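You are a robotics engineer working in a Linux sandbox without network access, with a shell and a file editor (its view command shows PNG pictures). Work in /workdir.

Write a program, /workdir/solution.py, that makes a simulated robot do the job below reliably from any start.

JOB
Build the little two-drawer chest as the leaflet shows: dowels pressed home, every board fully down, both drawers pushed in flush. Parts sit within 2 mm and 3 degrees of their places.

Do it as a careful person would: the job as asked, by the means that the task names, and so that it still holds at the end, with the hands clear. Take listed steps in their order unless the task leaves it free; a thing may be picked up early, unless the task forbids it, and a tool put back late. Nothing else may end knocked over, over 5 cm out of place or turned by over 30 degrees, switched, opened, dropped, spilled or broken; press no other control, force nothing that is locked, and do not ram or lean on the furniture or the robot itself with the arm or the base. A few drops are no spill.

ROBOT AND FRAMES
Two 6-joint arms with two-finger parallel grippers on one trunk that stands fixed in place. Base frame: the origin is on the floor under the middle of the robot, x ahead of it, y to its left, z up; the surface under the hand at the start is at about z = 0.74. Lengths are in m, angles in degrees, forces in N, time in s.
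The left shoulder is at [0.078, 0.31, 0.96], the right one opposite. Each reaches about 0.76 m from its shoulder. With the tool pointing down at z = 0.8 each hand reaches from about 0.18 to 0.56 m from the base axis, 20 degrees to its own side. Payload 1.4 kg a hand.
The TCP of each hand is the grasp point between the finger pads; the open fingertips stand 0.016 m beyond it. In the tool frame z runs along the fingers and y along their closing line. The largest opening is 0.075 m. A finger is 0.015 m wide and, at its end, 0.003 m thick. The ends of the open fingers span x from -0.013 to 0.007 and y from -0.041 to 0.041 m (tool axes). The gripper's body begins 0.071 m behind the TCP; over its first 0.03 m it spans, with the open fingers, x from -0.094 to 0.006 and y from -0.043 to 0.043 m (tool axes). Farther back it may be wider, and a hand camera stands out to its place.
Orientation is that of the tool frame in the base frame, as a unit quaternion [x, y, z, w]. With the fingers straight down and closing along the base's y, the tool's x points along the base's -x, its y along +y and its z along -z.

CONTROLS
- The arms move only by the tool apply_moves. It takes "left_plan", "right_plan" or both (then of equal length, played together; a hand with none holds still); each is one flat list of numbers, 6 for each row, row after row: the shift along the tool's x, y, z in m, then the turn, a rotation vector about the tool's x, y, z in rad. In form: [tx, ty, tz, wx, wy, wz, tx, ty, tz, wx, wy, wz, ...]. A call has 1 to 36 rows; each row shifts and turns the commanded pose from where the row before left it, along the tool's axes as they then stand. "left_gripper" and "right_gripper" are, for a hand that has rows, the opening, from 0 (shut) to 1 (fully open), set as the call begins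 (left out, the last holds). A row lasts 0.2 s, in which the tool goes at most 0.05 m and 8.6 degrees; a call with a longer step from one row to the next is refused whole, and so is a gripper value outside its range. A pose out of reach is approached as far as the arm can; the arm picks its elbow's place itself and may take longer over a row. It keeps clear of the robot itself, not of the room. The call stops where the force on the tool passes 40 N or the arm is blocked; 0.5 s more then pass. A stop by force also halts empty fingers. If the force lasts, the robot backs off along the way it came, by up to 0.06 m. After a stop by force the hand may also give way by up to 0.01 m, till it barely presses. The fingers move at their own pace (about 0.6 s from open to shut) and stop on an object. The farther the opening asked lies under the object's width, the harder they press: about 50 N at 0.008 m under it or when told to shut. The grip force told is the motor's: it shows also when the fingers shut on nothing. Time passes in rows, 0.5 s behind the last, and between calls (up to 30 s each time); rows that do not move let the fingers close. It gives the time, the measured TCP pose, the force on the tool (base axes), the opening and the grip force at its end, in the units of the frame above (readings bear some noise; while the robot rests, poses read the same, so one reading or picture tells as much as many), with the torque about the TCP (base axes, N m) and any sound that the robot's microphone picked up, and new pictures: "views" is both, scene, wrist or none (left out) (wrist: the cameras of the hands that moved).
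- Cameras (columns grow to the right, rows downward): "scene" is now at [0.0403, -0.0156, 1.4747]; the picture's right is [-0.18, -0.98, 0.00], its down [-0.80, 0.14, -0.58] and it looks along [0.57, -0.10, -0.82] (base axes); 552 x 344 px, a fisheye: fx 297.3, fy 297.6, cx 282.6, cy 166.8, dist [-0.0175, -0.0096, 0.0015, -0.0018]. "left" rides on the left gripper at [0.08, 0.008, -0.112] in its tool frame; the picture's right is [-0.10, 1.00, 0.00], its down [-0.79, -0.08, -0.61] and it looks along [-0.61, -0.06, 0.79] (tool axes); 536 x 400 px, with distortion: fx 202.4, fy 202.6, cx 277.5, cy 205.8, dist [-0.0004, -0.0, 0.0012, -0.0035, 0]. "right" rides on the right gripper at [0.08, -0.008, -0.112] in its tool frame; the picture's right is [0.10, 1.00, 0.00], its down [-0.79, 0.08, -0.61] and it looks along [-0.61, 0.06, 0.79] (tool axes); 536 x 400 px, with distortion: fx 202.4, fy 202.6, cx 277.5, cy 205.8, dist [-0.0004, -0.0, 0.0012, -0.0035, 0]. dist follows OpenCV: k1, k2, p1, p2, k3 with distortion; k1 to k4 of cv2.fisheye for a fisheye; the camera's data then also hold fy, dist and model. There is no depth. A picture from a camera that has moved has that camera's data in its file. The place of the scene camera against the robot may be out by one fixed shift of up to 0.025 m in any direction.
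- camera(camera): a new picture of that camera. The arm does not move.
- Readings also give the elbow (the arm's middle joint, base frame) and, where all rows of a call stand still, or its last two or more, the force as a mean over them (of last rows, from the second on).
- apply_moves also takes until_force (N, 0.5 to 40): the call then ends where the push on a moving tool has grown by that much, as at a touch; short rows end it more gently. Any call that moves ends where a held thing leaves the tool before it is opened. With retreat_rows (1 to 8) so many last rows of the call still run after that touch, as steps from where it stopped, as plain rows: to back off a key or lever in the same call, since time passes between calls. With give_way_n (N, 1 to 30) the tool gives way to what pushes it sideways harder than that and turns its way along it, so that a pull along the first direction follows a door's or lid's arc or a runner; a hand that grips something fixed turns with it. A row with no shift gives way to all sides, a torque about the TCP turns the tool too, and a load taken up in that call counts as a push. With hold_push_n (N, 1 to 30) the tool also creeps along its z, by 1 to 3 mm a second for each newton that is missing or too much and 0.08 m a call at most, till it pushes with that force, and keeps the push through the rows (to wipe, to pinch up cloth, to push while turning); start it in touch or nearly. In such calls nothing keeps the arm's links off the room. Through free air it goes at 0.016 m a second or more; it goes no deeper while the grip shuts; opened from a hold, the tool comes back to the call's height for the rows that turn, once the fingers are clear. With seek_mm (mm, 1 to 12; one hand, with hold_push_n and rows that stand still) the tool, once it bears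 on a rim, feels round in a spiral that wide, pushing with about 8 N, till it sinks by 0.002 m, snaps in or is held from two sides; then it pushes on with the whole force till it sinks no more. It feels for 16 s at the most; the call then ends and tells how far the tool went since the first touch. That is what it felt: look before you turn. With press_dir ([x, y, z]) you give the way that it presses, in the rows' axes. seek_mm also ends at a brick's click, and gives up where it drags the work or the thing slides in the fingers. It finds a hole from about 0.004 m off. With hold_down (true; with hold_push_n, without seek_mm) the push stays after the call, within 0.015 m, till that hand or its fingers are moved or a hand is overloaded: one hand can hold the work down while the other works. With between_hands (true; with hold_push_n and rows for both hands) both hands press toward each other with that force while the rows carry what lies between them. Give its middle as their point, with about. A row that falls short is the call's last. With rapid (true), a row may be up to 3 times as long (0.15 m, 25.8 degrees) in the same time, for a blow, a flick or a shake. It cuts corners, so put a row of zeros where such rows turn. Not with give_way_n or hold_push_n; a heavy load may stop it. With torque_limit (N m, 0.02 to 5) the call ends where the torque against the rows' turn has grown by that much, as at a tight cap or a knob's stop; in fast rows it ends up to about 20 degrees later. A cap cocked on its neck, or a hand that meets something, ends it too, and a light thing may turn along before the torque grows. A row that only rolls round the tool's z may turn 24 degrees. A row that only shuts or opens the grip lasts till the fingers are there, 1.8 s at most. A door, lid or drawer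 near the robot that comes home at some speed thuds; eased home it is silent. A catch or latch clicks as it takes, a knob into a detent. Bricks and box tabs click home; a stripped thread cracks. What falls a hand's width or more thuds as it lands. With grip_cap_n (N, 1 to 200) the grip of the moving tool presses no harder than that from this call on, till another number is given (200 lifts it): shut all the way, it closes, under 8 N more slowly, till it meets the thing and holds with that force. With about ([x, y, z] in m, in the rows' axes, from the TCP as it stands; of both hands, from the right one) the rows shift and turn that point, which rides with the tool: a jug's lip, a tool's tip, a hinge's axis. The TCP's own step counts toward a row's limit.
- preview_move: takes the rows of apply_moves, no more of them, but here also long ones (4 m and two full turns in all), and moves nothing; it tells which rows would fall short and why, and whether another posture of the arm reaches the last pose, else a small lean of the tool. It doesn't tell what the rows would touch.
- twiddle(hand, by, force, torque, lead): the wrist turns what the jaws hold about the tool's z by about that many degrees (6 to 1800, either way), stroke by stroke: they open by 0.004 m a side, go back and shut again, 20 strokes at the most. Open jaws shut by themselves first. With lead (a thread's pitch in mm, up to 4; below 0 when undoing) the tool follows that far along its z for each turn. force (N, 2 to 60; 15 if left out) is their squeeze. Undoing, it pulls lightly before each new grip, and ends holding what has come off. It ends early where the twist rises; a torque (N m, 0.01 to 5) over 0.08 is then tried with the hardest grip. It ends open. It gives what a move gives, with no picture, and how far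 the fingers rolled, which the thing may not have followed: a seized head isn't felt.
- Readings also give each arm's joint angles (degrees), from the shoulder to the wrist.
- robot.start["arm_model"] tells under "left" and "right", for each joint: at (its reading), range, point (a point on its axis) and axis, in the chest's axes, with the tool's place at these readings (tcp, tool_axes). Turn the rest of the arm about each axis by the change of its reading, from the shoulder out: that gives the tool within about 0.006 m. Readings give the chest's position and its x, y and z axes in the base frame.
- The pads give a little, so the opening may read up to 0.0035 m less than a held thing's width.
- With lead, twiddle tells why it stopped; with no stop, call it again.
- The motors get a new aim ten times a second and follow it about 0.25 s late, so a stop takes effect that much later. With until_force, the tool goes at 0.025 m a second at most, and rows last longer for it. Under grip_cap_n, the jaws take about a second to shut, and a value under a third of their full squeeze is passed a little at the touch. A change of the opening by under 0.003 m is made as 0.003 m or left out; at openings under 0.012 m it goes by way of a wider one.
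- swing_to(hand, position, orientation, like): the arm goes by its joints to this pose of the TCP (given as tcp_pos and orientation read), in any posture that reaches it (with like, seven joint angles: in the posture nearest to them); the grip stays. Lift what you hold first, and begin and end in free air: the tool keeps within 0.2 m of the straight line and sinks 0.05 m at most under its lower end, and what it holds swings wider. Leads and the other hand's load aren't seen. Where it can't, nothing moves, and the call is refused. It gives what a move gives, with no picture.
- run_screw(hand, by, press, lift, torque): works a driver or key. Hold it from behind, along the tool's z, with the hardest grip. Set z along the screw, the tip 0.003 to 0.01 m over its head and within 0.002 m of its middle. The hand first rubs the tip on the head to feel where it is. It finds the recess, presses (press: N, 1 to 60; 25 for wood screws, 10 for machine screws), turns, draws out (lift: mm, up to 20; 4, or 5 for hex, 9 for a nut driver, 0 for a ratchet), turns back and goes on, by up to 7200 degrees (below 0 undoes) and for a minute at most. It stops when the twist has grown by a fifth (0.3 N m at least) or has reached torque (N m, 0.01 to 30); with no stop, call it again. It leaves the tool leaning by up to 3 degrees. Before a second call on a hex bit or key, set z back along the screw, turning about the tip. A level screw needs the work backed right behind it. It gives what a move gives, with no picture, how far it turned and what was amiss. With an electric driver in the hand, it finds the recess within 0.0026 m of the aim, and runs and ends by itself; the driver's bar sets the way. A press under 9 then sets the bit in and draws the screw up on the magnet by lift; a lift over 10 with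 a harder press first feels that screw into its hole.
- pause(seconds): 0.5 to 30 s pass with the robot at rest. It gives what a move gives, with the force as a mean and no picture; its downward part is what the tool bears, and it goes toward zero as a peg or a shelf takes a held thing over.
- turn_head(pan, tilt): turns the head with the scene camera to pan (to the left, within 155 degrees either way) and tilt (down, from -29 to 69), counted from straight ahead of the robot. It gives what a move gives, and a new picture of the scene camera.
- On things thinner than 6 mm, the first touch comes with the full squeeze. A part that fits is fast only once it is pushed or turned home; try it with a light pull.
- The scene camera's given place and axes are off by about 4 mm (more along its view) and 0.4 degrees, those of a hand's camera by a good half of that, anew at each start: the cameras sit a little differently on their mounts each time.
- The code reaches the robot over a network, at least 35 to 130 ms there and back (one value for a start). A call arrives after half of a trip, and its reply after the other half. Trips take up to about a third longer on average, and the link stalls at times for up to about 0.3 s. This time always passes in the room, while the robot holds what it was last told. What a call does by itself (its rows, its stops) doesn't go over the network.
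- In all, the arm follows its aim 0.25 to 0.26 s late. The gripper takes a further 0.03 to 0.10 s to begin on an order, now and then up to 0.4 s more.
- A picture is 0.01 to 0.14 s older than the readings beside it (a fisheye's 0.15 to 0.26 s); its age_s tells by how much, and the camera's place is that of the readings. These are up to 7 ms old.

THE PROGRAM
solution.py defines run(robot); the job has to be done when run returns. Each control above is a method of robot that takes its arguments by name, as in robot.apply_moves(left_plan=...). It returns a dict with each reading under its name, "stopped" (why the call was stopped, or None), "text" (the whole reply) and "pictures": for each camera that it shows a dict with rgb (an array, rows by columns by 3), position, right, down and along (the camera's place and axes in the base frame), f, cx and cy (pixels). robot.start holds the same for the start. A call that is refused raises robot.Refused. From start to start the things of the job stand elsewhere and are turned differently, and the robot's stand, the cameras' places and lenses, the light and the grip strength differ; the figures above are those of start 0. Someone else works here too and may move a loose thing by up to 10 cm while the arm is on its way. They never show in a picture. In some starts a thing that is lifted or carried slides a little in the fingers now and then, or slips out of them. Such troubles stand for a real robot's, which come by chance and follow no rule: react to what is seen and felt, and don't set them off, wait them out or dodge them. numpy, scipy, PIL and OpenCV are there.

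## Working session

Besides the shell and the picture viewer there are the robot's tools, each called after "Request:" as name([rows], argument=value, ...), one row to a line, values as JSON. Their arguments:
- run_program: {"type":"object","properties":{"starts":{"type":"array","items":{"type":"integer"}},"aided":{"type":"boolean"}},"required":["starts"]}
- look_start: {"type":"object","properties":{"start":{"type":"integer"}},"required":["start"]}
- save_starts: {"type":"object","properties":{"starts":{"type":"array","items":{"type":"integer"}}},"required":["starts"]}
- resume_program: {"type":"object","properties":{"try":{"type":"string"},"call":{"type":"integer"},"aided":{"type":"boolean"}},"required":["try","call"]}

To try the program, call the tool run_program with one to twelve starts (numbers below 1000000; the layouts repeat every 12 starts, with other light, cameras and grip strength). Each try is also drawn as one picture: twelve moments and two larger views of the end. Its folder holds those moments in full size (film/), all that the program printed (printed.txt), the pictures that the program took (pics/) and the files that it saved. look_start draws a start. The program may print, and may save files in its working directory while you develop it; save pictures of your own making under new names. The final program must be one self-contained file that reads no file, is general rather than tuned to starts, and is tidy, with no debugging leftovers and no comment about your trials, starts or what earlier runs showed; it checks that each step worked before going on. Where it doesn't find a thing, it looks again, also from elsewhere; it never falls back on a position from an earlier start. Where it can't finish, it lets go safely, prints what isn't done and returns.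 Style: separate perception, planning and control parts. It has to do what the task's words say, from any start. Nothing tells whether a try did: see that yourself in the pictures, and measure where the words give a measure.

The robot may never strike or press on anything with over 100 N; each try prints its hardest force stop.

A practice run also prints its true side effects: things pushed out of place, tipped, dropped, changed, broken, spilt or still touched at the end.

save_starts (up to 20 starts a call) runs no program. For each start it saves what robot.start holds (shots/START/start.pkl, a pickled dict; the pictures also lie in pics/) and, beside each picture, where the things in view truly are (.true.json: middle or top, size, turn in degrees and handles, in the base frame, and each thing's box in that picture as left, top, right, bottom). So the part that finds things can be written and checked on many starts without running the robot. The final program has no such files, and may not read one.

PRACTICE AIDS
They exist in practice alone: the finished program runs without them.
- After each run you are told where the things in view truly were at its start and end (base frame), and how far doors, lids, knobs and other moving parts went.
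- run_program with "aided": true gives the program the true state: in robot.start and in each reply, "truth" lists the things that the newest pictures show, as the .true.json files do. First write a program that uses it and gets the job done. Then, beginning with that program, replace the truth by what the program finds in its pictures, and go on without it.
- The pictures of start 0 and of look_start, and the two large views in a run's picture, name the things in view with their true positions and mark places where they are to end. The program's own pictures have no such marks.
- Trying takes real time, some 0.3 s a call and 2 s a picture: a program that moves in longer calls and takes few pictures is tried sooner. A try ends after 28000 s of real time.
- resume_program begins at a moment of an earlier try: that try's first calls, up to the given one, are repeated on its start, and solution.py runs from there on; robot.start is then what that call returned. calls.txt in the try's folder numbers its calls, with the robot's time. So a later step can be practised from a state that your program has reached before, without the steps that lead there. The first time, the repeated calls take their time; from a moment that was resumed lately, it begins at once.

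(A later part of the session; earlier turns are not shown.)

```bash
cd /workdir; ls; wc -l src/*.py dev/*.py; cat src/a_geometry.py src/b_kit.py
```

```text
__pycache__
dev
pics
runs
shots
solution.py
src
start0
tmp
   112 src/a_geometry.py
   123 src/b_kit.py
   135 src/c_arm.py
   350 src/d_vision.py
    97 src/e_calibration.py
   223 src/f_search.py
   128 src/g_grips.py
   271 src/h_planner.py
   208 src/i_control.py
   129 src/j_survey.py
   163 src/k_board.py
   252 src/l_dowels.py
    55 src/m_carcass.py
    57 src/z_job.py
    52 dev/bot1.py
    45 dev/cal1.py
    10 dev/cal2.py
    31 dev/cal3.py
   118 dev/cell0.py
    11 dev/crop.py
    34 dev/dbg.py
    24 dev/e1.py
    26 dev/e2.py
    26 dev/e3.py
    22 dev/e4.py
    13 dev/e5.py
    32 dev/e6.py
    16 dev/e7.py
     6 dev/ed.py
     2 dev/env.py
    29 dev/fitkin.py
    15 dev/fr.py
    43 dev/geo.py
    25 dev/hooks.py
    28 dev/kin.py
    36 dev/lib0.py
    69 dev/mock.py
    10 dev/mock2.py
    13 dev/mont.py
    65 dev/probe.py
    14 dev/replay.py
    14 dev/ser.py
    24 dev/stiff.py
    14 dev/t1.py
    16 dev/t10.py
     8 dev/t11.py
    12 dev/t12.py
    49 dev/t13.py
     7 dev/t14.py
    18 dev/t2.py
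    30 dev/t20.py
    17 dev/t21.py
    15 dev/t22.py
    27 dev/t23.py
    31 dev/t24.py
     9 dev/t25.py
    15 dev/t26.py
    24 dev/t27.py
    37 dev/t28.py
     4 dev/t29.py
    17 dev/t3.py
    11 dev/t30.py
    20 dev/t31.py
    17 dev/t32.py
    31 dev/t4.py
    28 dev/t5.py
     7 dev/t6.py
    27 dev/t7.py
    21 dev/t8.py
    23 dev/t9.py
     5 dev/view.py
    17 dev/x1.py
    22 dev/x2.py
    30 dev/x3.py
    35 dev/x4.py
    29 dev/x5.py
    16 dev/x6.py
    28 dev/x7.py
    15 dev/y1.py
    23 dev/y2.py
     1 dev/y3.py
  3912 total
"""Builds the two-drawer chest of the leaflet with a two-armed robot.

The work is described in the frame of the blue work board (x away from the robot, y to the
left, z up from the board's face).  The parts of the program are: geometry and kit, arm model,
perception, planning, control, and the steps of the job.
"""
import copy
import functools
import itertools

import cv2
import numpy as np
from scipy.spatial.transform import Rotation

MM = 0.001
DEG = np.pi / 180
HANDS = ('left', 'right')


class Trouble(Exception):
    """A step could not be done the way it was tried."""


# ======================================================================================
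# Geometry
# ======================================================================================

def rot_x(a):
    c, s = np.cos(a), np.sin(a)
    return np.array([[1, 0, 0], [0, c, -s], [0, s, c]])


def rot_y(a):
    c, s = np.cos(a), np.sin(a)
    return np.array([[c, 0, s], [0, 1, 0], [-s, 0, c]])


def rot_z(a):
    c, s = np.cos(a), np.sin(a)
    return np.array([[c, -s, 0], [s, c, 0], [0, 0, 1]])


def rot_about(vector):
    return cv2.Rodrigues(np.asarray(vector, float))[0]


def rotvec(R):
    return Rotation.from_matrix(R).as_rotvec()


def pose(p=(0, 0, 0), R=None):
    T = np.eye(4)
    T[:3, 3] = p
    if R is not None:
        T[:3, :3] = R
    return T


def inverse(T):
    return np.linalg.inv(T)


def apply(T, points):
    """One or many points, moved by one or many poses."""
    points = np.asarray(points)
    shift = T[..., :3, 3] if T.ndim == 2 or points.ndim == 1 else T[..., None, :3, 3]
    return points @ np.swapaxes(T[..., :3, :3], -1, -2) + shift


def step_pose(step):
    """Pose of a small step: a shift and a rotation vector."""
    return pose(step[:3], rot_about(step[3:]))


def step_between(A, B):
    """The step, in the axes of A, that leads from pose A to pose B."""
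    return np.r_[A[:3, :3].T @ (B[:3, 3] - A[:3, 3]), rotvec(A[:3, :3].T @ B[:3, :3])]


def shifted(T, shift):
    T = T.copy()
    T[..., :3, 3] += shift
    return T


def raised(T, height):
    return shifted(T, (0, 0, height))


def blend(A, B, share):
    return A @ step_pose(share * step_between(A, B))


def unit(v):
    v = np.asarray(v, float)
    return v / np.linalg.norm(v, axis=-1, keepdims=True)


def heading(T):
    return np.arctan2(T[1, 0], T[0, 0])


def surface(lo, hi, spacing):
    """Points on the faces of a box."""
    counts = np.maximum(np.ceil((hi - lo) / spacing).astype(int), 1)
    cells = np.stack(np.meshgrid(*(np.arange(n + 1) for n in counts)), axis=-1).reshape(-1, 3)
    return lo + (hi - lo) * cells[np.any((cells == 0) | (cells == counts), axis=1)] / counts


def spread(x, y, z, rx, ry, rz):
    """Covariance of a pose from standard deviations in millimetres and degrees."""
    return np.diag(np.square([x * MM, y * MM, z * MM, rx * DEG, ry * DEG, rz * DEG]))


# ======================================================================================
# The kit: shapes of the parts, in millimetres, each in its own frame
# ======================================================================================

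OTHER, WHITE, BLUE, WOOD, PINK, BLACK, BROWN, GREY = range(8)


class Part:
    """A rigid thing, and where it is.

    Its outline comes from boxes and from round pieces (pins, holes); the bulk lists further
    boxes that only take up room.  A held part has a hand, and a grip: its pose in that tool's frame.
    """

    def __init__(self, name, boxes=(), rounds=(), bulk=(), at=None, edges=True):
        self.name = name
        self.boxes, self.bulk = ([(np.array(b[0:6:2]) * MM, np.array(b[1:6:2]) * MM, b[6]) for b in group]
                                 for group in (boxes, bulk))
        self.rounds = [(points * MM, colour) for points, colour in rounds]
        self.edges = edges
        self.pose = np.eye(4) if at is None else at
        self.cov = spread(0.4, 0.4, 0.2, 0.1, 0.1, 0.2)
        self.hand = None
        self.grip = None
        self.mounted = self.home = False

    def doubt(self, cov, frame=None):
        """Sets how uncertain the pose is, along and about the axes of a frame (or of the board, at the part)."""
        local = inverse(self.pose) @ (pose(self.pose[:3, 3]) if frame is None else frame)
        turn = np.kron(np.eye(2), local[:3, :3])
        turn[:3, 3:] = np.cross(local[:3, 3], local[:3, :3].T).T
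        self.cov = turn @ cov @ turn.T

    def shell(self, spacing=0.015):
        """Points all over the part, in its own frame."""
        return np.vstack([surface(lo, hi, spacing) for lo, hi, _ in self.boxes + self.bulk])


def turned(profile, x=0.0, y=0.0):
    """Points on an upright round piece; the profile lists (height, radius)."""
    a = np.arange(16) * np.pi / 8
    return np.vstack([np.c_[x + r * np.cos(a), y + r * np.sin(a), np.full(16, z)] for z, r in profile])


PEGS = (-42, 30)
PLINTH_X, PLINTH_TOP = 85, 17
HOLES = [(PLINTH_X + x, y) for y in (-127.5, 0, 127.5) for x in PEGS]
HOLDER_Y = -178
HOLDER_HOLES = [(x, HOLDER_Y) for x in (-100, -60, -20, 20, 60, 100)]
UPRIGHTS = {'partition': (54.2, 185, 0), 'right side': (67.5, 232, -127.5), 'left side': (67.5, 279, 127.5)}
BACK_Y = 322
TABLE = -9


def make_board():
    """The work board with all that is fixed to it: the plinth, a dowel holder, rails and clips."""
    holes = [(turned([(PLINTH_TOP, 4.2)], x, y), BLACK) for x, y in HOLES]
    rails = [(-150, -50, y - 6, y + 6, 0, 25, BLACK) for y in (-70, 70)]
    racks = [(y, 40, 8) for _, y, _ in UPRIGHTS.values()] + [(BACK_Y, 75, 2)]
    clips = [(a * x - 8, a * x + 8, y + b * (half + 3) - 3, y + b * (half + 3) + 3, 0, 16, BLACK)
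             for y, x, half in racks for a in (-1, 1) for b in (-1, 1)]
    boxes = [(-180, 180, -350.3, 350.3, -8, -0.7, BLUE), (17.6, 152.4, -134.8, 134.8, 2.5, 16.8, WHITE),
             (-120, 120, -193.3, -163, 0.5, 11.3, BLACK)]
    return Part('work board', boxes, holes, rails + clips)


def make_upright(name):
    rear, y, _ = UPRIGHTS[name]
    pins = [(turned([(75, 4), (82.5, 4), (84.7, 2.5)], x), WOOD) for x in PEGS]
    return Part(name, [(-67.5, rear, -7.4, 7.4, 0.5, 74.7, WHITE)], pins,
                [(x - 4, x + 4, -4, 4, 75, 85, WOOD) for x in PEGS], pose((0, y * MM, 0)))


def make_back():
    return Part('back', [(-124.5, 124.5, -1.4, 1.4, -0.3, 73.2, BROWN)], at=pose((0, BACK_Y * MM, 0)))


def make_top():
    return Part('top', [(-67.4, 67.4, -134.8, 134.8, 0.3, 14.8, WHITE), (55.6, 67.4, -134.8, 134.8, 14.8, 40, WHITE)],
                at=pose((-0.1, 0, 0.025)))


def make_drawer(at):
    """A drawer; its frame is at the middle of the front's lower edge, with x toward the back."""
    boxes = [(0, 7.8, -55.1, 55.1, 0.5, 72.8, PINK), (7.8, 116.5, -55.1, -50.2, 0, 62.8, WOOD), (7.8, 116.5, 50.2, 55.1, 0, 62.8, WOOD),
             (113.7, 118.7, -52.5, 52.5, 0, 62.8, WOOD), (7.8, 113.7, -50.2, 50.2, 0, 4.2, WOOD)]
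    knob = turned([(-20, 5), (-16, 8.5), (-12, 4.5)])[:, ::-1] + [0, 0, 39]
    return Part('drawer', boxes, [(knob, WOOD)], [(-20, 0, -8.5, 8.5, 30.5, 47.5, WOOD)], at)


def make_dowel(at):
    """A dowel; its frame is in its middle, with z along it."""
    shape = turned([(-15, 2.6), (-13.3, 4), (13.3, 4), (15, 2.6)])
    return Part('dowel', rounds=[(shape, WOOD)], bulk=[(-3.8, 3.8, -3.8, 3.8, -15, 15, WOOD)], at=at)


def make_room(distance):
    """The table, and the space taken by the leaflets, by things beside the board and by the robot."""
    trunk = 160 - distance / MM
    return Part('room', [(-215, 600, -900, 900, -60, TABLE, GREY)], edges=False, bulk=[
        (265, 600, -900, 900, TABLE, 260, OTHER), (-215, 270, 395, 900, TABLE, 70, OTHER),
        (-215, 270, -900, -395, TABLE, 70, OTHER), (trunk - 200, trunk, -900, 900, -300, 700, OTHER)])


class World:
    """What is known of the things on the table."""

    def __init__(self):
        self.room, self.board = None, make_board()
        self.uprights = [make_upright(name) for name in UPRIGHTS]
        self.back, self.top = make_back(), make_top()
        self.drawers, self.dowels = [], []

    def parts(self):
        return [self.board, *self.uprights, self.back, self.top, *self.drawers, *self.dowels]

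    def loose_dowels(self):
        return [dowel for dowel in self.dowels if not dowel.home and not dowel.hand]

    def load(self, hand):
        return next((part for part in self.parts() if part.hand == hand), None)
```

```bash
cd /workdir; cat src/c_arm.py src/g_grips.py src/h_planner.py
```

```text
# ======================================================================================
# The arms: kinematics in the robot's base frame, and the shape of a hand
# ======================================================================================

SHOULDER = {'left': np.array([0.06, 0.3, 0.96]), 'right': np.array([0.06, -0.3, 0.96])}
SHOULDER_OUT, UPPER_ARM, FOREARM, FOREARM_BEND, WRIST = 0.0191, 0.264, 0.2531, 0.2398, 0.0748
TOOL = np.array([0.0441, 0, 0.1654])
JOINT_LOW = np.array([-120, -60, 27, -81, -80, -110]) * DEG
JOINT_HIGH = np.array([120, 105, 165, 81, 80, 110]) * DEG
STIFFNESS = np.array([350, 350, 350, 20, 20, 20.0])
STICKING = np.array([0.06, 0.28, 0.1, 0.45, 0.4, 0.38]) * DEG
FULL_OPENING = 0.075
TIP = 0.016


def chain(q, hand):
    """The joints' places and axes, and the tool's pose."""
    R1 = rot_z(q[0])
    R2, R3, R4 = R1 @ rot_y(q[1]), R1 @ rot_y(q[1] + q[2] - FOREARM_BEND), R1 @ rot_y(q[1] + q[2] + q[3])
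    R6 = R4 @ rot_x(q[4]) @ rot_z(q[5])
    shoulder = SHOULDER[hand] + SHOULDER_OUT * R1[:, 0]
    elbow = shoulder + UPPER_ARM * R2[:, 2]
    wrist = elbow + FOREARM * R3[:, 2]
    hub = wrist + WRIST * R4[:, 2]
    places = np.array([SHOULDER[hand], shoulder, elbow, wrist, hub, hub])
    axes = np.array([R1[:, 2], R1[:, 1], R1[:, 1], R1[:, 1], R4[:, 0], R6[:, 2]])
    return places, axes, pose(hub + R6 @ TOOL, R6)


def forward(q, hand):
    return chain(q, hand)[2]


def jacobian(q, hand, point=(0, 0, 0)):
    """Shift and turn (base axes) of a point of the tool for a turn of each joint."""
    places, axes, tool = chain(q, hand)
    return np.vstack([np.cross(axes, apply(tool, point) - places).T, axes.T])


def backward(T, hand):
    """Joint angles for one or many tool poses; NaN beyond the arm's length."""
    R = T[..., :3, :3]
    hub = T[..., :3, 3] - R @ TOOL - SHOULDER[hand]
    q0 = np.arctan2(hub[..., 1], hub[..., 0])
    c, s = np.cos(q0)[..., None], np.sin(q0)[..., None]
    ahead, aside = c * R[..., 0, :] + s * R[..., 1, :], c * R[..., 1, :] - s * R[..., 0, :]
    pitch = np.arctan2(ahead[..., 2], R[..., 2, 2]) % (2 * np.pi)
    out = np.hypot(hub[..., 0], hub[..., 1]) - SHOULDER_OUT - WRIST * np.sin(pitch)
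    up = hub[..., 2] - WRIST * np.cos(pitch)
    cosine = (out ** 2 + up ** 2 - UPPER_ARM ** 2 - FOREARM ** 2) / (2 * UPPER_ARM * FOREARM)
    bend = np.where(np.abs(cosine) < 1, np.arccos(np.clip(cosine, -1, 1)), np.nan)
    q1 = np.arctan2(out, up) - np.arctan2(FOREARM * np.sin(bend), UPPER_ARM + FOREARM * np.cos(bend))
    q2 = bend + FOREARM_BEND
    return np.stack([q0, q1, q2, pitch - q1 - q2, -np.arcsin(np.clip(aside[..., 2], -1, 1)),
                     np.arctan2(aside[..., 0], aside[..., 1])], axis=-1)


def read_joints(reply, hand):
    """Joint angles that agree best with the rounded readings of joints, elbow and tool."""
    angles = reply[hand + '_joint angles']
    side = -1 if hand == 'left' else 1
    q = np.array([side * angles[0], angles[1], angles[3], angles[4], side * (angles[5] - 90), side * angles[6]]) * DEG
    places, axes, tool = chain(q, hand)
    elbow = np.cross(axes, places[2] - places).T * [1, 1, 0, 0, 0, 0]
    turn = Rotation.from_quat(reply[hand + '_orientation']).as_matrix() @ tool[:3, :3].T
    J = np.vstack([np.eye(6), jacobian(q, hand), elbow[:2]])
    gap = np.r_[np.zeros(6), reply[hand + '_tcp_pos'] - tool[:3, 3], rotvec(turn), (reply[hand + '_elbow'] - places[2])[:2]]
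    weight = 1 / np.r_[[0.04 * DEG] * 6, [0.06 * MM] * 3, [0.05 * DEG] * 3, [0.12 * MM] * 2]
    return q + np.linalg.lstsq(J * weight[:, None], gap * weight, rcond=None)[0]


def joint_room(q):
    """How far the nearest joint is from its limit; negative if beyond it or out of reach."""
    return np.nan_to_num(np.minimum(q - JOINT_LOW, JOINT_HIGH - q), nan=-1.0).min(axis=-1)


def tool_axes(azimuth, tilt, roll=0.0):
    """Fingers down, tilted forward toward the azimuth with the camera underneath, then rolled."""
    return rot_z(azimuth) @ rot_y(-tilt) @ np.diag([-1.0, 1, -1]) @ rot_z(roll)


# Along a finger, in millimetres: z in the tool frame, x of its back edge, its thickness.
FINGER = np.array([(16, -6, 3), (12, -10, 3.7), (8, -13.5, 4.5), (0, -20.5, 6.2), (-10, -30, 9.5), (-20, -41, 12.5),
                   (-32, -58, 16), (-42, -80, 19), (-54, -94, 23), (-68, -94, 25)])
FINGER_FRONT = 6
HAND_BOXES = [(-94, 7, -44, 44, -101, -68, BLACK), (-76, -12, -32, 32, -200, -101, BLACK),
              (-12, 70, -10, 10, -134, -122, BLACK), (66, 100, -22, 22, -138, -114, BLACK), (72, 92, -22, 22, -114, -104, BLACK)]


def hand_boxes(width):
    """Boxes round a hand that is open this wide."""
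    half = width / MM / 2
    boxes = list(HAND_BOXES)
    for (z1, front, thin), (z0, back, thick) in zip(FINGER[:-1], FINGER[1:]):
        outer, edge = half + (thin + thick) / 2, (front + back) / 2
        boxes += [(edge, FINGER_FRONT, low, high, z0, z1, BLACK) for low, high in ((half, outer), (-outer, -half))]
    return boxes


def make_hand(hand, width, at):
    part = Part(hand + ' hand', hand_boxes(width), at=at, edges=False)
    part.hand = hand
    return part


def make_fingertips(width, at):
    """The ends of both fingers, as their camera sees them."""
    half = width / MM / 2 + 0.4
    corners = np.array([(x, half + y, z) for z, back, thick in ((16, -5.5, 2.75), (2, -18.5, 5.5))
                        for x in (back, 5.2) for y in (0, thick)])
    return Part('fingertips', rounds=[(corners * [1, side, 1], BLACK) for side in (1, -1)], at=at)


class Arm:
    """One arm: its readings, its command, the side of its gears' play, and the sag of its joints."""

    def __init__(self, hand, reply):
        self.hand = hand
        self.q = self.command = read_joints(reply, hand)
        self.command_known = True
        self.sense, self.sag = np.zeros(6), np.zeros(6)
        self.read(reply)

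    def read(self, reply):
        """Takes in new readings and tells how far the joints have gone."""
        before, self.q = self.q, read_joints(reply, self.hand)
        moved = self.q - before
        self.sense = np.clip(self.sense + moved / (0.12 * DEG) * (np.abs(moved) > 0.07 * DEG), -1, 1)
        lead = self.command - self.q
        self.sag = np.clip(self.sag, lead - 1.3 * STICKING, lead + 1.3 * STICKING)
        self.width = reply[self.hand + '_width']
        self.force = np.array(reply.get(self.hand + '_mean force', reply[self.hand + '_wrist_force']))
        return np.linalg.norm(moved)


# ======================================================================================
# Planning: ways to hold the parts
# ======================================================================================

TIP_CORNERS = np.array([[FINGER_FRONT, 0, 16], [FINGER[0, 1], 0, 16]]) * MM
TIP_MIDDLE = TIP_CORNERS.mean(axis=0)
FLIP = pose(R=rot_x(np.pi))
DOWEL_END = np.array([0, 0, 0.015])
PAD_DEPTH = 0.0033
NUDGE = 0.025
# For each tilt of the hand, the middle and the half length of the pad's stretch that meets a lying dowel.
PAD_CHORD = np.array([(-28, -8, 8), (-15, -2.9, 8.6), (0, -1.7, 7.6), (15, 0.4, 6.3), (30, 3.8, 3.8), (45, 6, 3.3)])


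class Grips:
    """Tool poses in some part's frame, with their merits, the hand's opening and the width to be held."""

    def __init__(self, opening, options, width=0.0):
        self.opening, self.options, self.width = opening, options, width
        self.tools, self.merits = (np.array(column) for column in zip(*options))

    def __add__(self, more):
        return Grips(self.opening, self.options + more.options, self.width)


def tips_at(point, R, x, opening=0.0):
    """The tool pose with this x of the fingertips over a point and their lowest corner level with it."""
    over = R @ [x, 0, TIP]
    lowest = (TIP_CORNERS @ R[2]).min() - abs(R[2, 1]) * (opening / 2 + FINGER[0, 2] * MM)
    return pose(point - np.r_[over[:2], lowest], R)


def axial_grip(lean, overlap):
    """Pose in the tool frame of a dowel that is held by so much of its length, with its z pointing out."""
    R = rot_y(lean)
    pad = TIP_MIDDLE - [0.002, 0, 0.007]
    return pose(pad + R[:, 2] * (((TIP_CORNERS - pad) @ R[:, 2]).max() + DOWEL_END[2] - overlap), R)


def spun(T, count=24):
    """A pose turned about its own z by equal steps."""
    return np.array([T @ pose(R=rot_z(a)) for a in np.linspace(0, 2 * np.pi, count, endpoint=False)])


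def stands(dowel):
    return abs(dowel.pose[2, 2]) > 0.8


def standing_grips(point, overlap, leans):
    """Ways to hold a dowel by its upper end while it stands with its middle at a point; the first lean is the best."""
    return Grips(0.02, [(tool, -abs(lean - leans[0]) / 5) for lean in leans
                        for tool in spun(pose(point) @ FLIP) @ inverse(axial_grip(lean * DEG, overlap))])


def free_end_grips(place):
    """Ways to take a lying dowel that leave one of its ends free."""
    middle, axis = place[:3, 3], place[:3, 2]
    turns = [(way, tilt, tool_axes(np.arctan2(way[1], way[0]), tilt * DEG)) for way in (axis, -axis) for tilt in (0, 8, 16)]
    return Grips(0.018, [(tips_at(middle + 0.0045 * way - [0, 0, PAD_DEPTH], R, FINGER_FRONT * MM), -abs(tilt - 5) / 20)
                         for way, tilt, R in turns])


def plumb(tool, grip, foot):
    """The tool pose near a given one at which the held dowel stands upright with its foot at a point."""
    axis = tool[:3, :3] @ grip[:3, 2]
    turn = np.cross(axis, [0, 0, -1])
    R = rot_about(turn / np.sinc(np.arccos(np.clip(-axis[2], -1, 1)) / np.pi)) @ tool[:3, :3]
    return pose(foot - R @ apply(grip, DOWEL_END), R)


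def clamped(grip, lengthwise):
    """A dowel's pose in the tool frame once the shut fingers have drawn it in line, with z toward its free end."""
    axis = np.array([0.0, 1, 0]) if lengthwise else unit(grip[:3, 2] * [1, 0, 1])
    middle = grip[:3, 3] * [1, 0, 1]
    axis = axis if axis @ (middle - TIP_MIDDLE + [0.002, 0, 0.004]) >= 0 else -axis
    across = np.array([1.0, 0, 0]) if lengthwise else np.array([axis[2], 0, -axis[0]])
    return pose(middle, np.c_[across, np.cross(axis, across), axis])


def squeeze_grip(dowel, settings):
    """Any closing of the fingers on a lying dowel: its tool pose, opening, tolerance and merit.

    The settings are the azimuth, tilt and lean of the hand, the dowel's offsets along and across
    the pads, and the spare opening.
    """
    azimuth, tilt, lean, along, across, spare = settings
    R = rot_z(azimuth) @ rot_x(lean) @ tool_axes(0, tilt)
    axis = np.abs(dowel.pose[:3, 2] @ rot_z(azimuth))
    skew = np.arctan2(axis[1], axis[0])
    opening = 0.008 * axis[0] + 0.029 * axis[1] + spare
    middle, half = (np.interp(tilt / DEG, PAD_CHORD[:, 0], PAD_CHORD[:, i]) * MM for i in (1, 2))
    point = dowel.pose[:3, 3] + rot_z(azimuth) @ [along, across, -PAD_DEPTH]
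    tolerance = min(spare / 2 - abs(across) + 0.001, half - abs(along) + 0.001 + 0.008 * axis[0] ** 2)
    shallow = abs(np.sin(lean)) * (opening / 2 + 0.003 + 0.015 * axis[1])
    merit = -np.interp(skew / DEG, [0, 25, 50, 70, 90], [0, 0.4, 2, 1.5, 0.2]) - abs(tilt) - (shallow / 0.0014) ** 2
    return tips_at(point, R, middle, opening), opening, tolerance, merit - abs(along) / 0.012


def nudge_stroke(dowel, azimuth, tilt, roll):
    """The pose from which the shut fingers' straight edge pushes a lying dowel, and the way it pushes."""
    R = tool_axes(azimuth, tilt, roll)
    way = unit(R[:, 0] * [1, 1, 0])
    start = dowel.pose[:3, 3] - way * (0.01 + 0.012 * abs(dowel.pose[:3, 2] @ way))
    behind = 0.005 * np.sin(tilt) * R[:, 2] * [1, 1, 0]
    return tips_at(start + behind - [0, 0, 0.003], R, FINGER_FRONT * MM), way


def wall_grips(start, end, depth, width, best=0.5, tilts=(-24, -12, 0, 12, 20, 28, 36)):
    """Ways to take a wall from above, between two points of its upper edge; all lengths in millimetres."""
    start, end = np.array(start) * MM, np.array(end) * MM
    length = np.linalg.norm(end - start)
    options = []
    for way in (end - start, start - end):
        for tilt in tilts:
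            R = tool_axes(np.arctan2(way[1], way[0]), tilt * DEG)
            for share in np.linspace(0, 1, 2 * int(length / 0.025) + 1):
                point = start + share * (end - start) - [0, 0, depth * MM]
                options.append((pose(point - R @ TIP_MIDDLE, R), -abs(tilt - 8) / 20 - abs(share - best) * length / 0.04))
    return Grips((width + 11) * MM, options, width * MM)


def touches(point, way, tilts=(0, 10, 20, 30)):
    """Ways to put the tips of the shut fingers to a point, for pushing along a direction."""
    turns = [tool_axes(azimuth * DEG, tilt * DEG, roll * DEG)
             for azimuth in range(-90, 91, 15) for tilt in tilts for roll in (-90, -45, 0, 45, 90)]
    return Grips(0.0, [(pose(point - R @ TIP_MIDDLE - way * np.abs(R[:, 0] @ way) * 0.006, R), 8 * (R[:, 2] @ way - 1)) for R in turns])


# ======================================================================================
# Planning: room to move, routes, grasps, meetings of the hands, and views
# ======================================================================================

class Space:
    """Tells how far a hand, with what it carries, stays from some obstacles."""

    BOXES = make_hand('', 0, None).boxes
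    HAND = np.vstack([surface(lo, hi, min(0.005 + 0.2 * (TIP - hi[2]), 0.017)) for lo, hi, _ in BOXES])
    OPENS = np.vstack([np.tile([0, np.sign(lo[1] + hi[1]) / 2, 0], (len(surface(lo, hi, min(0.005 + 0.2 * (TIP - hi[2]), 0.017))), 1))
                       for lo, hi, _ in BOXES])

    def __init__(self, obstacles, load=None):
        self.solids = Solids(obstacles)
        self.points, self.opens = self.HAND, self.OPENS
        self.margin = 0.03 * (TIP - self.HAND[:, 2])
        if load:
            carried = apply(load.grip, load.shell())
            self.points, self.opens = np.vstack([self.points, carried]), np.vstack([self.opens, 0 * carried])
            self.margin = np.r_[self.margin, np.zeros(len(carried))]

    def cloud(self, tools, opening):
        return apply(tools, self.points + np.asarray(opening)[..., None, None] * self.opens)

    def clearance(self, tools, opening, far=0.035):
        return (self.solids.distance(self.cloud(tools, opening), far) - self.margin).min(axis=-1)

    def leeway(self, tools, opening):
        """How far off sideways a hand may be when it comes down to these poses."""
        lower = np.zeros(self.margin.shape + (3,))
        lower[:, 2] = self.margin
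        return np.min([(self.solids.distance(self.cloud(raised(tools, up), opening) - lower, 0.01, 8) - self.margin / 2).min(axis=-1)
                       for up in (0, 0.025)], axis=0)


def safety(leeway):
    """A score for the room to be off: 0 if ample, less if tight, falling fast once there is none."""
    return np.interp(leeway / MM, [-100, -2, 0, 1, 2, 3, 4], [-300, -16, -8, -4.5, -2, -0.6, 0])


def comfort(q):
    """A score for joint angles: 0 well inside their limits, less near them, minus infinity beyond."""
    room = joint_room(q)
    return np.where(room > 0, 3 * np.sqrt(np.clip(room / (12 * DEG), 0, 1)) - 3, -np.inf)


class Choice:
    """A chosen way to hold something; the tool's pose is in the frame of the grips it came from."""

    def __init__(self, score=-np.inf, hand=None, tool=None, opening=0.0, width=0.0):
        self.score, self.hand, self.tool, self.opening, self.width = score, hand, tool, opening, width

    def __bool__(self):
        return bool(self.score > -14)


def best_of(choices):
    return max(choices, key=lambda choice: choice.score, default=Choice())


def other(hand):
    return HANDS[1 - HANDS.index(hand)]


class Planner:
    def __init__(self, world, cal, arms):
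        self.world, self.cal, self.arms = world, cal, arms
        self.random = np.random.default_rng(0)

    def tool(self, hand):
        return self.cal.tool(hand, self.arms[hand].q, self.arms[hand].sense)

    def hand(self, hand):
        return make_hand(hand, self.arms[hand].width, self.tool(hand))

    def things(self, ignore=()):
        """All that stands on the table."""
        return [part for part in [self.world.room, *self.world.parts()] if not part.hand and part not in ignore]

    def space(self, hand):
        """The room that a hand has now, with its load, among the things and the other hand."""
        beside = [part for part in (self.hand(other(hand)), self.world.load(other(hand))) if part]
        return Space(self.things() + beside, self.world.load(hand))

    def near(self, hand, tool):
        """Whether the other hand is near a pose of this one, or near its way there."""
        way = np.linspace(self.tool(hand)[:3, 3], tool[:3, 3], 6)
        return np.linalg.norm((way - self.tool(other(hand))[:3, 3])[:, :2], axis=1).min() < 0.3

    def ease(self, hand, tools, rise=0.03):
        """The comfort of the joints at some tool poses and above them."""
        return np.minimum(comfort(self.cal.joints(hand, tools)), comfort(self.cal.joints(hand, raised(tools, rise))) + 1)

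    def lifted(self, hand, q, height):
        """Joint angles that put the tool higher, drawn in and tilted as far as that takes."""
        tool = self.cal.tool(hand, q)
        outward = self.cal.board()[:3, :3].T @ [np.cos(q[0]), np.sin(q[0]), 0]
        options = [pose(tool[:3, 3] + height * ([0, 0, 1] - inward * outward),
                        rot_about(tilt * DEG * np.cross(outward, [0, 0, 1])) @ tool[:3, :3])
                   for tilt in (0, 8, 16, 26, 38) for inward in (0, 0.4, 1)]
        joints = self.cal.joints(hand, np.array(options))
        return joints[np.argmax(joint_room(joints) > min(0, joint_room(q)))]

    def route(self, hand, goal, opening):
        """Joint angles along a free way to the goal, and the clearance at each."""
        start, space = self.arms[hand].q, self.space(hand)
        ends = space.clearance(self.cal.tool(hand, np.array([start, goal])), opening).min() - 0.001
        ups = [[[self.lifted(hand, q, h) for h in (0.025, 0.05, 0.09, 0.13)[:n]] for n in range(5)] for q in (start, goal)]
        ways = [[start, *a, *b[::-1], goal] for a in ups[0] for b in ups[1]]
        for _ in range(30):
            a, b = (up[self.random.integers(1, 5)] for up in ups)
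            via = (a[-1] + b[-1]) / 2 + self.random.normal([0, -10, -5, 0, 0, 0], [12, 12, 15, 20, 15, 20]) * DEG
            ways.append([start, *a, np.clip(via, JOINT_LOW, JOINT_HIGH), *b[::-1], goal])
        levers = np.array([0.4, 0.4, 0.35, 0.25, 0.18, 0.12])
        lengths = [np.linalg.norm(np.diff(way, axis=0) * levers, axis=1) for way in ways]
        best, lowest = None, np.inf
        for i in np.argsort([length.sum() for length in lengths]):
            if lengths[i].sum() < lowest and np.all(np.isfinite(ways[i])):
                path = np.vstack([start] + [np.linspace(a, b, int(length / 0.015) + 2)[1:]
                                            for a, b, length in zip(ways[i], ways[i][1:], lengths[i])])
                clear = space.clearance(self.cal.tool(hand, path), opening)
                cost = lengths[i].sum() * (1 + 25 * np.mean(np.square(np.maximum(1 - clear / 0.025, 0))))
                cost += 1000 * max(min(ends, 0.004) - clear.min(), 0)
                if clear.min() > min(ends, 0.001) and cost < lowest:
                    best, lowest = (path, clear), cost
        if best is None:
            raise Trouble(f'the {hand} hand finds no free way')
        return best

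    def choose(self, hand, grips, places, ignore=()):
        """The best of the grips for a part that is to be taken or left at each of some places."""
        tools = np.array(places)[:, None] @ grips.tools
        scores = grips.merits + self.ease(hand, tools).sum(axis=0)
        space, best = Space(self.things(ignore)), Choice()
        order = np.argsort(-scores)
        for batch in np.array_split(order, len(order) // 12 + 1):
            if scores[batch[0]] > max(best.score, -14):
                rated = scores[batch] + safety(space.leeway(tools[:, batch], grips.opening).min(axis=0))
                best = best_of([best, Choice(rated.max(), hand, grips.tools[batch[rated.argmax()]], grips.opening, grips.width)])
        return best

    def either(self, grips, places, ignore=()):
        return best_of([self.choose(hand, grips, places, ignore) for hand in HANDS])

    def transfer(self, part, last_grips, goals, grips, stages):
        """The grip that takes a part through its goals or, if none does well, to a stage where it is taken anew."""
        direct = self.either(last_grips, [part.pose, *goals], [part])
        if direct.score > -2.5 or not stages:
            return direct, None

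        def rough(ways, places):
            return max((ways.merits + self.ease(hand, np.array(places)[:, None] @ ways.tools).sum(axis=0)).max() for hand in HANDS)

        around, shell = Solids(self.things([part])), part.shell()
        free = [stage for stage in stages if around.distance(apply(raised(stage, 0.003), shell), 0.01, 4).min() > 0.005]
        best = direct.score, direct, None
        for stage in sorted(free, key=lambda stage: -rough(grips, [part.pose, stage]) - rough(last_grips, [stage, *goals]))[:6]:
            first = self.either(grips, [part.pose, stage], [part])
            score = first.score / 3 + self.either(last_grips, [stage, *goals], [part]).score - 1.5
            best = max(best, (score, first, stage), key=lambda option: option[0])
        return best[1:]

    def search(self, hand, make, low, high, ignore):
        """The best of a family of grips, by a random search that narrows round the good ones."""
        space = Space(self.things(ignore))
        settings, kept = self.random.uniform(low, high, (500, len(low))), []
        for width in (0.1, 0.06, 0.04, 0.02, 0):
            tools, openings, tolerances, merits = (np.array(column) for column in zip(*map(make, settings)))
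            scores = merits + self.ease(hand, tools)
            hopeful = np.argsort(-scores - safety(tolerances))[:70 if kept else 160]
            hopeful = hopeful[np.isfinite(scores[hopeful])]
            if len(hopeful):
                leeways = np.minimum(space.leeway(tools[hopeful], openings[hopeful]), tolerances[hopeful])
                kept += zip(scores[hopeful] + safety(leeways), hopeful, settings[hopeful], tools[hopeful], openings[hopeful])
            kept = sorted(kept, key=lambda entry: -entry[0])[:round(4 + 80 * width)]
            if not kept:
                return Choice()
            parents = np.array([entry[2] for entry in kept])[self.random.integers(len(kept), size=100)]
            reach = width * np.r_[2, np.subtract(high, low)[1:]]
            settings = np.clip(parents + self.random.normal(size=parents.shape) * reach, low, high)
        return Choice(kept[0][0], hand, *kept[0][3:])

    def squeeze(self, hand, dowel):
        """The best way for a hand to take a lying dowel at all."""
        return self.search(hand, lambda settings: squeeze_grip(dowel, settings),
                           [-3.5, -28 * DEG, -10 * DEG, -0.008, -0.003, 0.004], [3.5, 50 * DEG, 10 * DEG, 0.008, 0.003, 0.011], [dowel])

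    def nudge(self, hand, dowel):
        """The best push to bring a lying dowel nearer to an arm and clear of other things."""
        shoulders = apply(inverse(self.cal.board()), np.array(list(SHOULDER.values())))
        beside = Solids(self.things([dowel])[1:])

        def remoteness(point):
            reach = np.linalg.norm((point - shoulders)[:, :2], axis=1).min()
            return max(reach - 0.58, 0) - beside.distance(point + [0, 0, 0.004], 0.03, 20)

        here = remoteness(dowel.pose[:3, 3])

        def stroke(settings):
            azimuth, tilt, side = settings
            tool, way = nudge_stroke(dowel, azimuth, tilt, np.sign(side) * 75 * DEG + side * 25 * DEG)
            gain = here - remoteness(dowel.pose[:3, 3] + NUDGE * way)
            merit = np.interp(gain / NUDGE, [-1, 0.1, 0.3, 1], [-30, -12, -6, 0])
            return tool, 0.0, 0.004, merit - 8 * abs(tool[2, 0]) - 0.25 * max(tilt / DEG - 54, 0)

        return self.search(hand, stroke, [-3.5, 0, -1], [3.5, 60 * DEG, 1], [dowel])

    def meeting(self, dowel, leans, overlap):
        """Poses of giver and taker for passing a held dowel, and the taker's lean; the overlap shrinks if it must."""
        giver, taker = dowel.hand, other(dowel.hand)
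        hands, space = Space([make_hand(giver, 0.016, np.eye(4))]), Space(self.things())
        for overlap in np.arange(overlap, 0.008, -0.001):
            offsets = np.vstack([spun(dowel.grip @ FLIP) @ inverse(axial_grip(lean, overlap)) for lean in leans])
            gaps = (hands.solids.distance(hands.cloud(offsets, 0.018)) - 5 * hands.margin).min(axis=1)
            if np.sum(gaps > 0.0015) >= 4:
                break
        side = 1 if giver == 'left' else -1
        low, high = np.array([[0.32, -0.15, 0.86, -110, -10, -110], [0.5, 0.15, 1.06, 10, 100, 110]])
        draws = self.random.uniform(low, high, (3000, 6))
        for width in (0.08, 0.03, 0):
            tools = inverse(self.cal.board()) @ np.array([
                pose(d[:3], tool_axes(side * d[3] * DEG, d[4] * DEG, d[5] * DEG)) for d in draws])[:, None]
            takers = tools @ offsets
            scores = np.where(gaps > 0, 400 * np.minimum(gaps, 0.003), -np.inf) - 8 * tools[..., 2, 3]
            scores += comfort(self.cal.joints(taker, shifted(takers, 0.05 * (tools @ dowel.grip)[..., :3, 2])))
            for hand, T in ((giver, tools), (taker, takers)):
                q, camera = self.cal.joints(hand, T), T @ inverse(self.cal.fingers[hand])
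                scores += comfort(q) - np.nan_to_num(np.abs(q[..., 4]) + 0.3 * np.abs(q[..., 5]))
                scores += np.minimum(-camera[..., 2, 2], 0.4)
                scores += 60 * np.minimum(np.minimum(camera[..., 2, 3], apply(T, -TOOL)[..., 2] - 0.03) - 0.13, 0)
            parents = draws[np.argsort(-scores.max(axis=1))[:30]]
            draws = np.clip(np.repeat(parents, 25, axis=0) + self.random.normal(size=(750, 6)) * width * (high - low), low, high)
        for flat in np.argsort(-scores, axis=None)[:2000:5]:
            i, j = np.unravel_index(flat, scores.shape)
            if np.isfinite(scores[i, j]) and space.clearance(np.array([tools[i, 0], takers[i, j]]), 0.02, 0.06).min() > 0.025:
                return tools[i, 0], takers[i, j], leans[j * len(leans) // len(offsets)]
        return None

    def view(self, hand, points, weights):
        """The tool pose whose camera shows most of some weighted points, and how much that is."""
        count, base = 500, self.cal.board()
        aims = points[self.random.choice(len(points), count, p=weights / weights.sum())]
        draws = self.random.uniform([-70, -10, -100, 0.13], [70, 45, 100, 0.26], (count, 4))
        seat = inverse(self.cal.fingers[hand])
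        tools = []
        for aim, (swing, tilt, roll, distance) in zip(aims, draws):
            outward = aim - apply(inverse(base), SHOULDER[hand])
            R = tool_axes(np.arctan2(outward[1], outward[0]) + swing * DEG, tilt * DEG, roll * DEG)
            ray = unit([self.random.uniform(-0.5, 0.5), self.random.uniform(0.1, 0.6), 1])
            tools.append(pose(aim - R @ apply(seat, distance * ray), R))
        tools = np.array(tools)
        joints = self.cal.joints(hand, tools)
        tools, joints = (values[joint_room(joints) > 3 * DEG] for values in (tools, joints))
        local = apply(inverse(tools @ seat), points)
        framed = np.all(np.abs(local[..., :2]) < [1.15, 0.85] * local[..., 2:], axis=-1)
        worth = framed * weights * np.minimum(1, 0.18 / np.maximum(np.linalg.norm(local, axis=-1), 0.01)) ** 2
        near = np.exp(-0.15 * np.linalg.norm(joints - self.arms[hand].q, axis=1))
        space, best, tried = Space(self.things(), self.world.load(hand)), (None, 0), 0
        for i in np.argsort(-worth.sum(axis=1) * near):
            if tried > 40 or worth[i].sum() * near[i] <= best[1]:
                break
            if space.clearance(tools[i], self.arms[hand].width) > 0.02:
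                tried += 1
                eye = (tools[i] @ seat)[:3, 3]
                solids = Solids(self.things()[1:] + [make_hand(hand, self.arms[hand].width, tools[i])])
                gain = worth[i][solids.cast(eye, points - eye)[0] > 0.98].sum() * near[i]
                if gain > best[1]:
                    best = tools[i], gain
        return best
```

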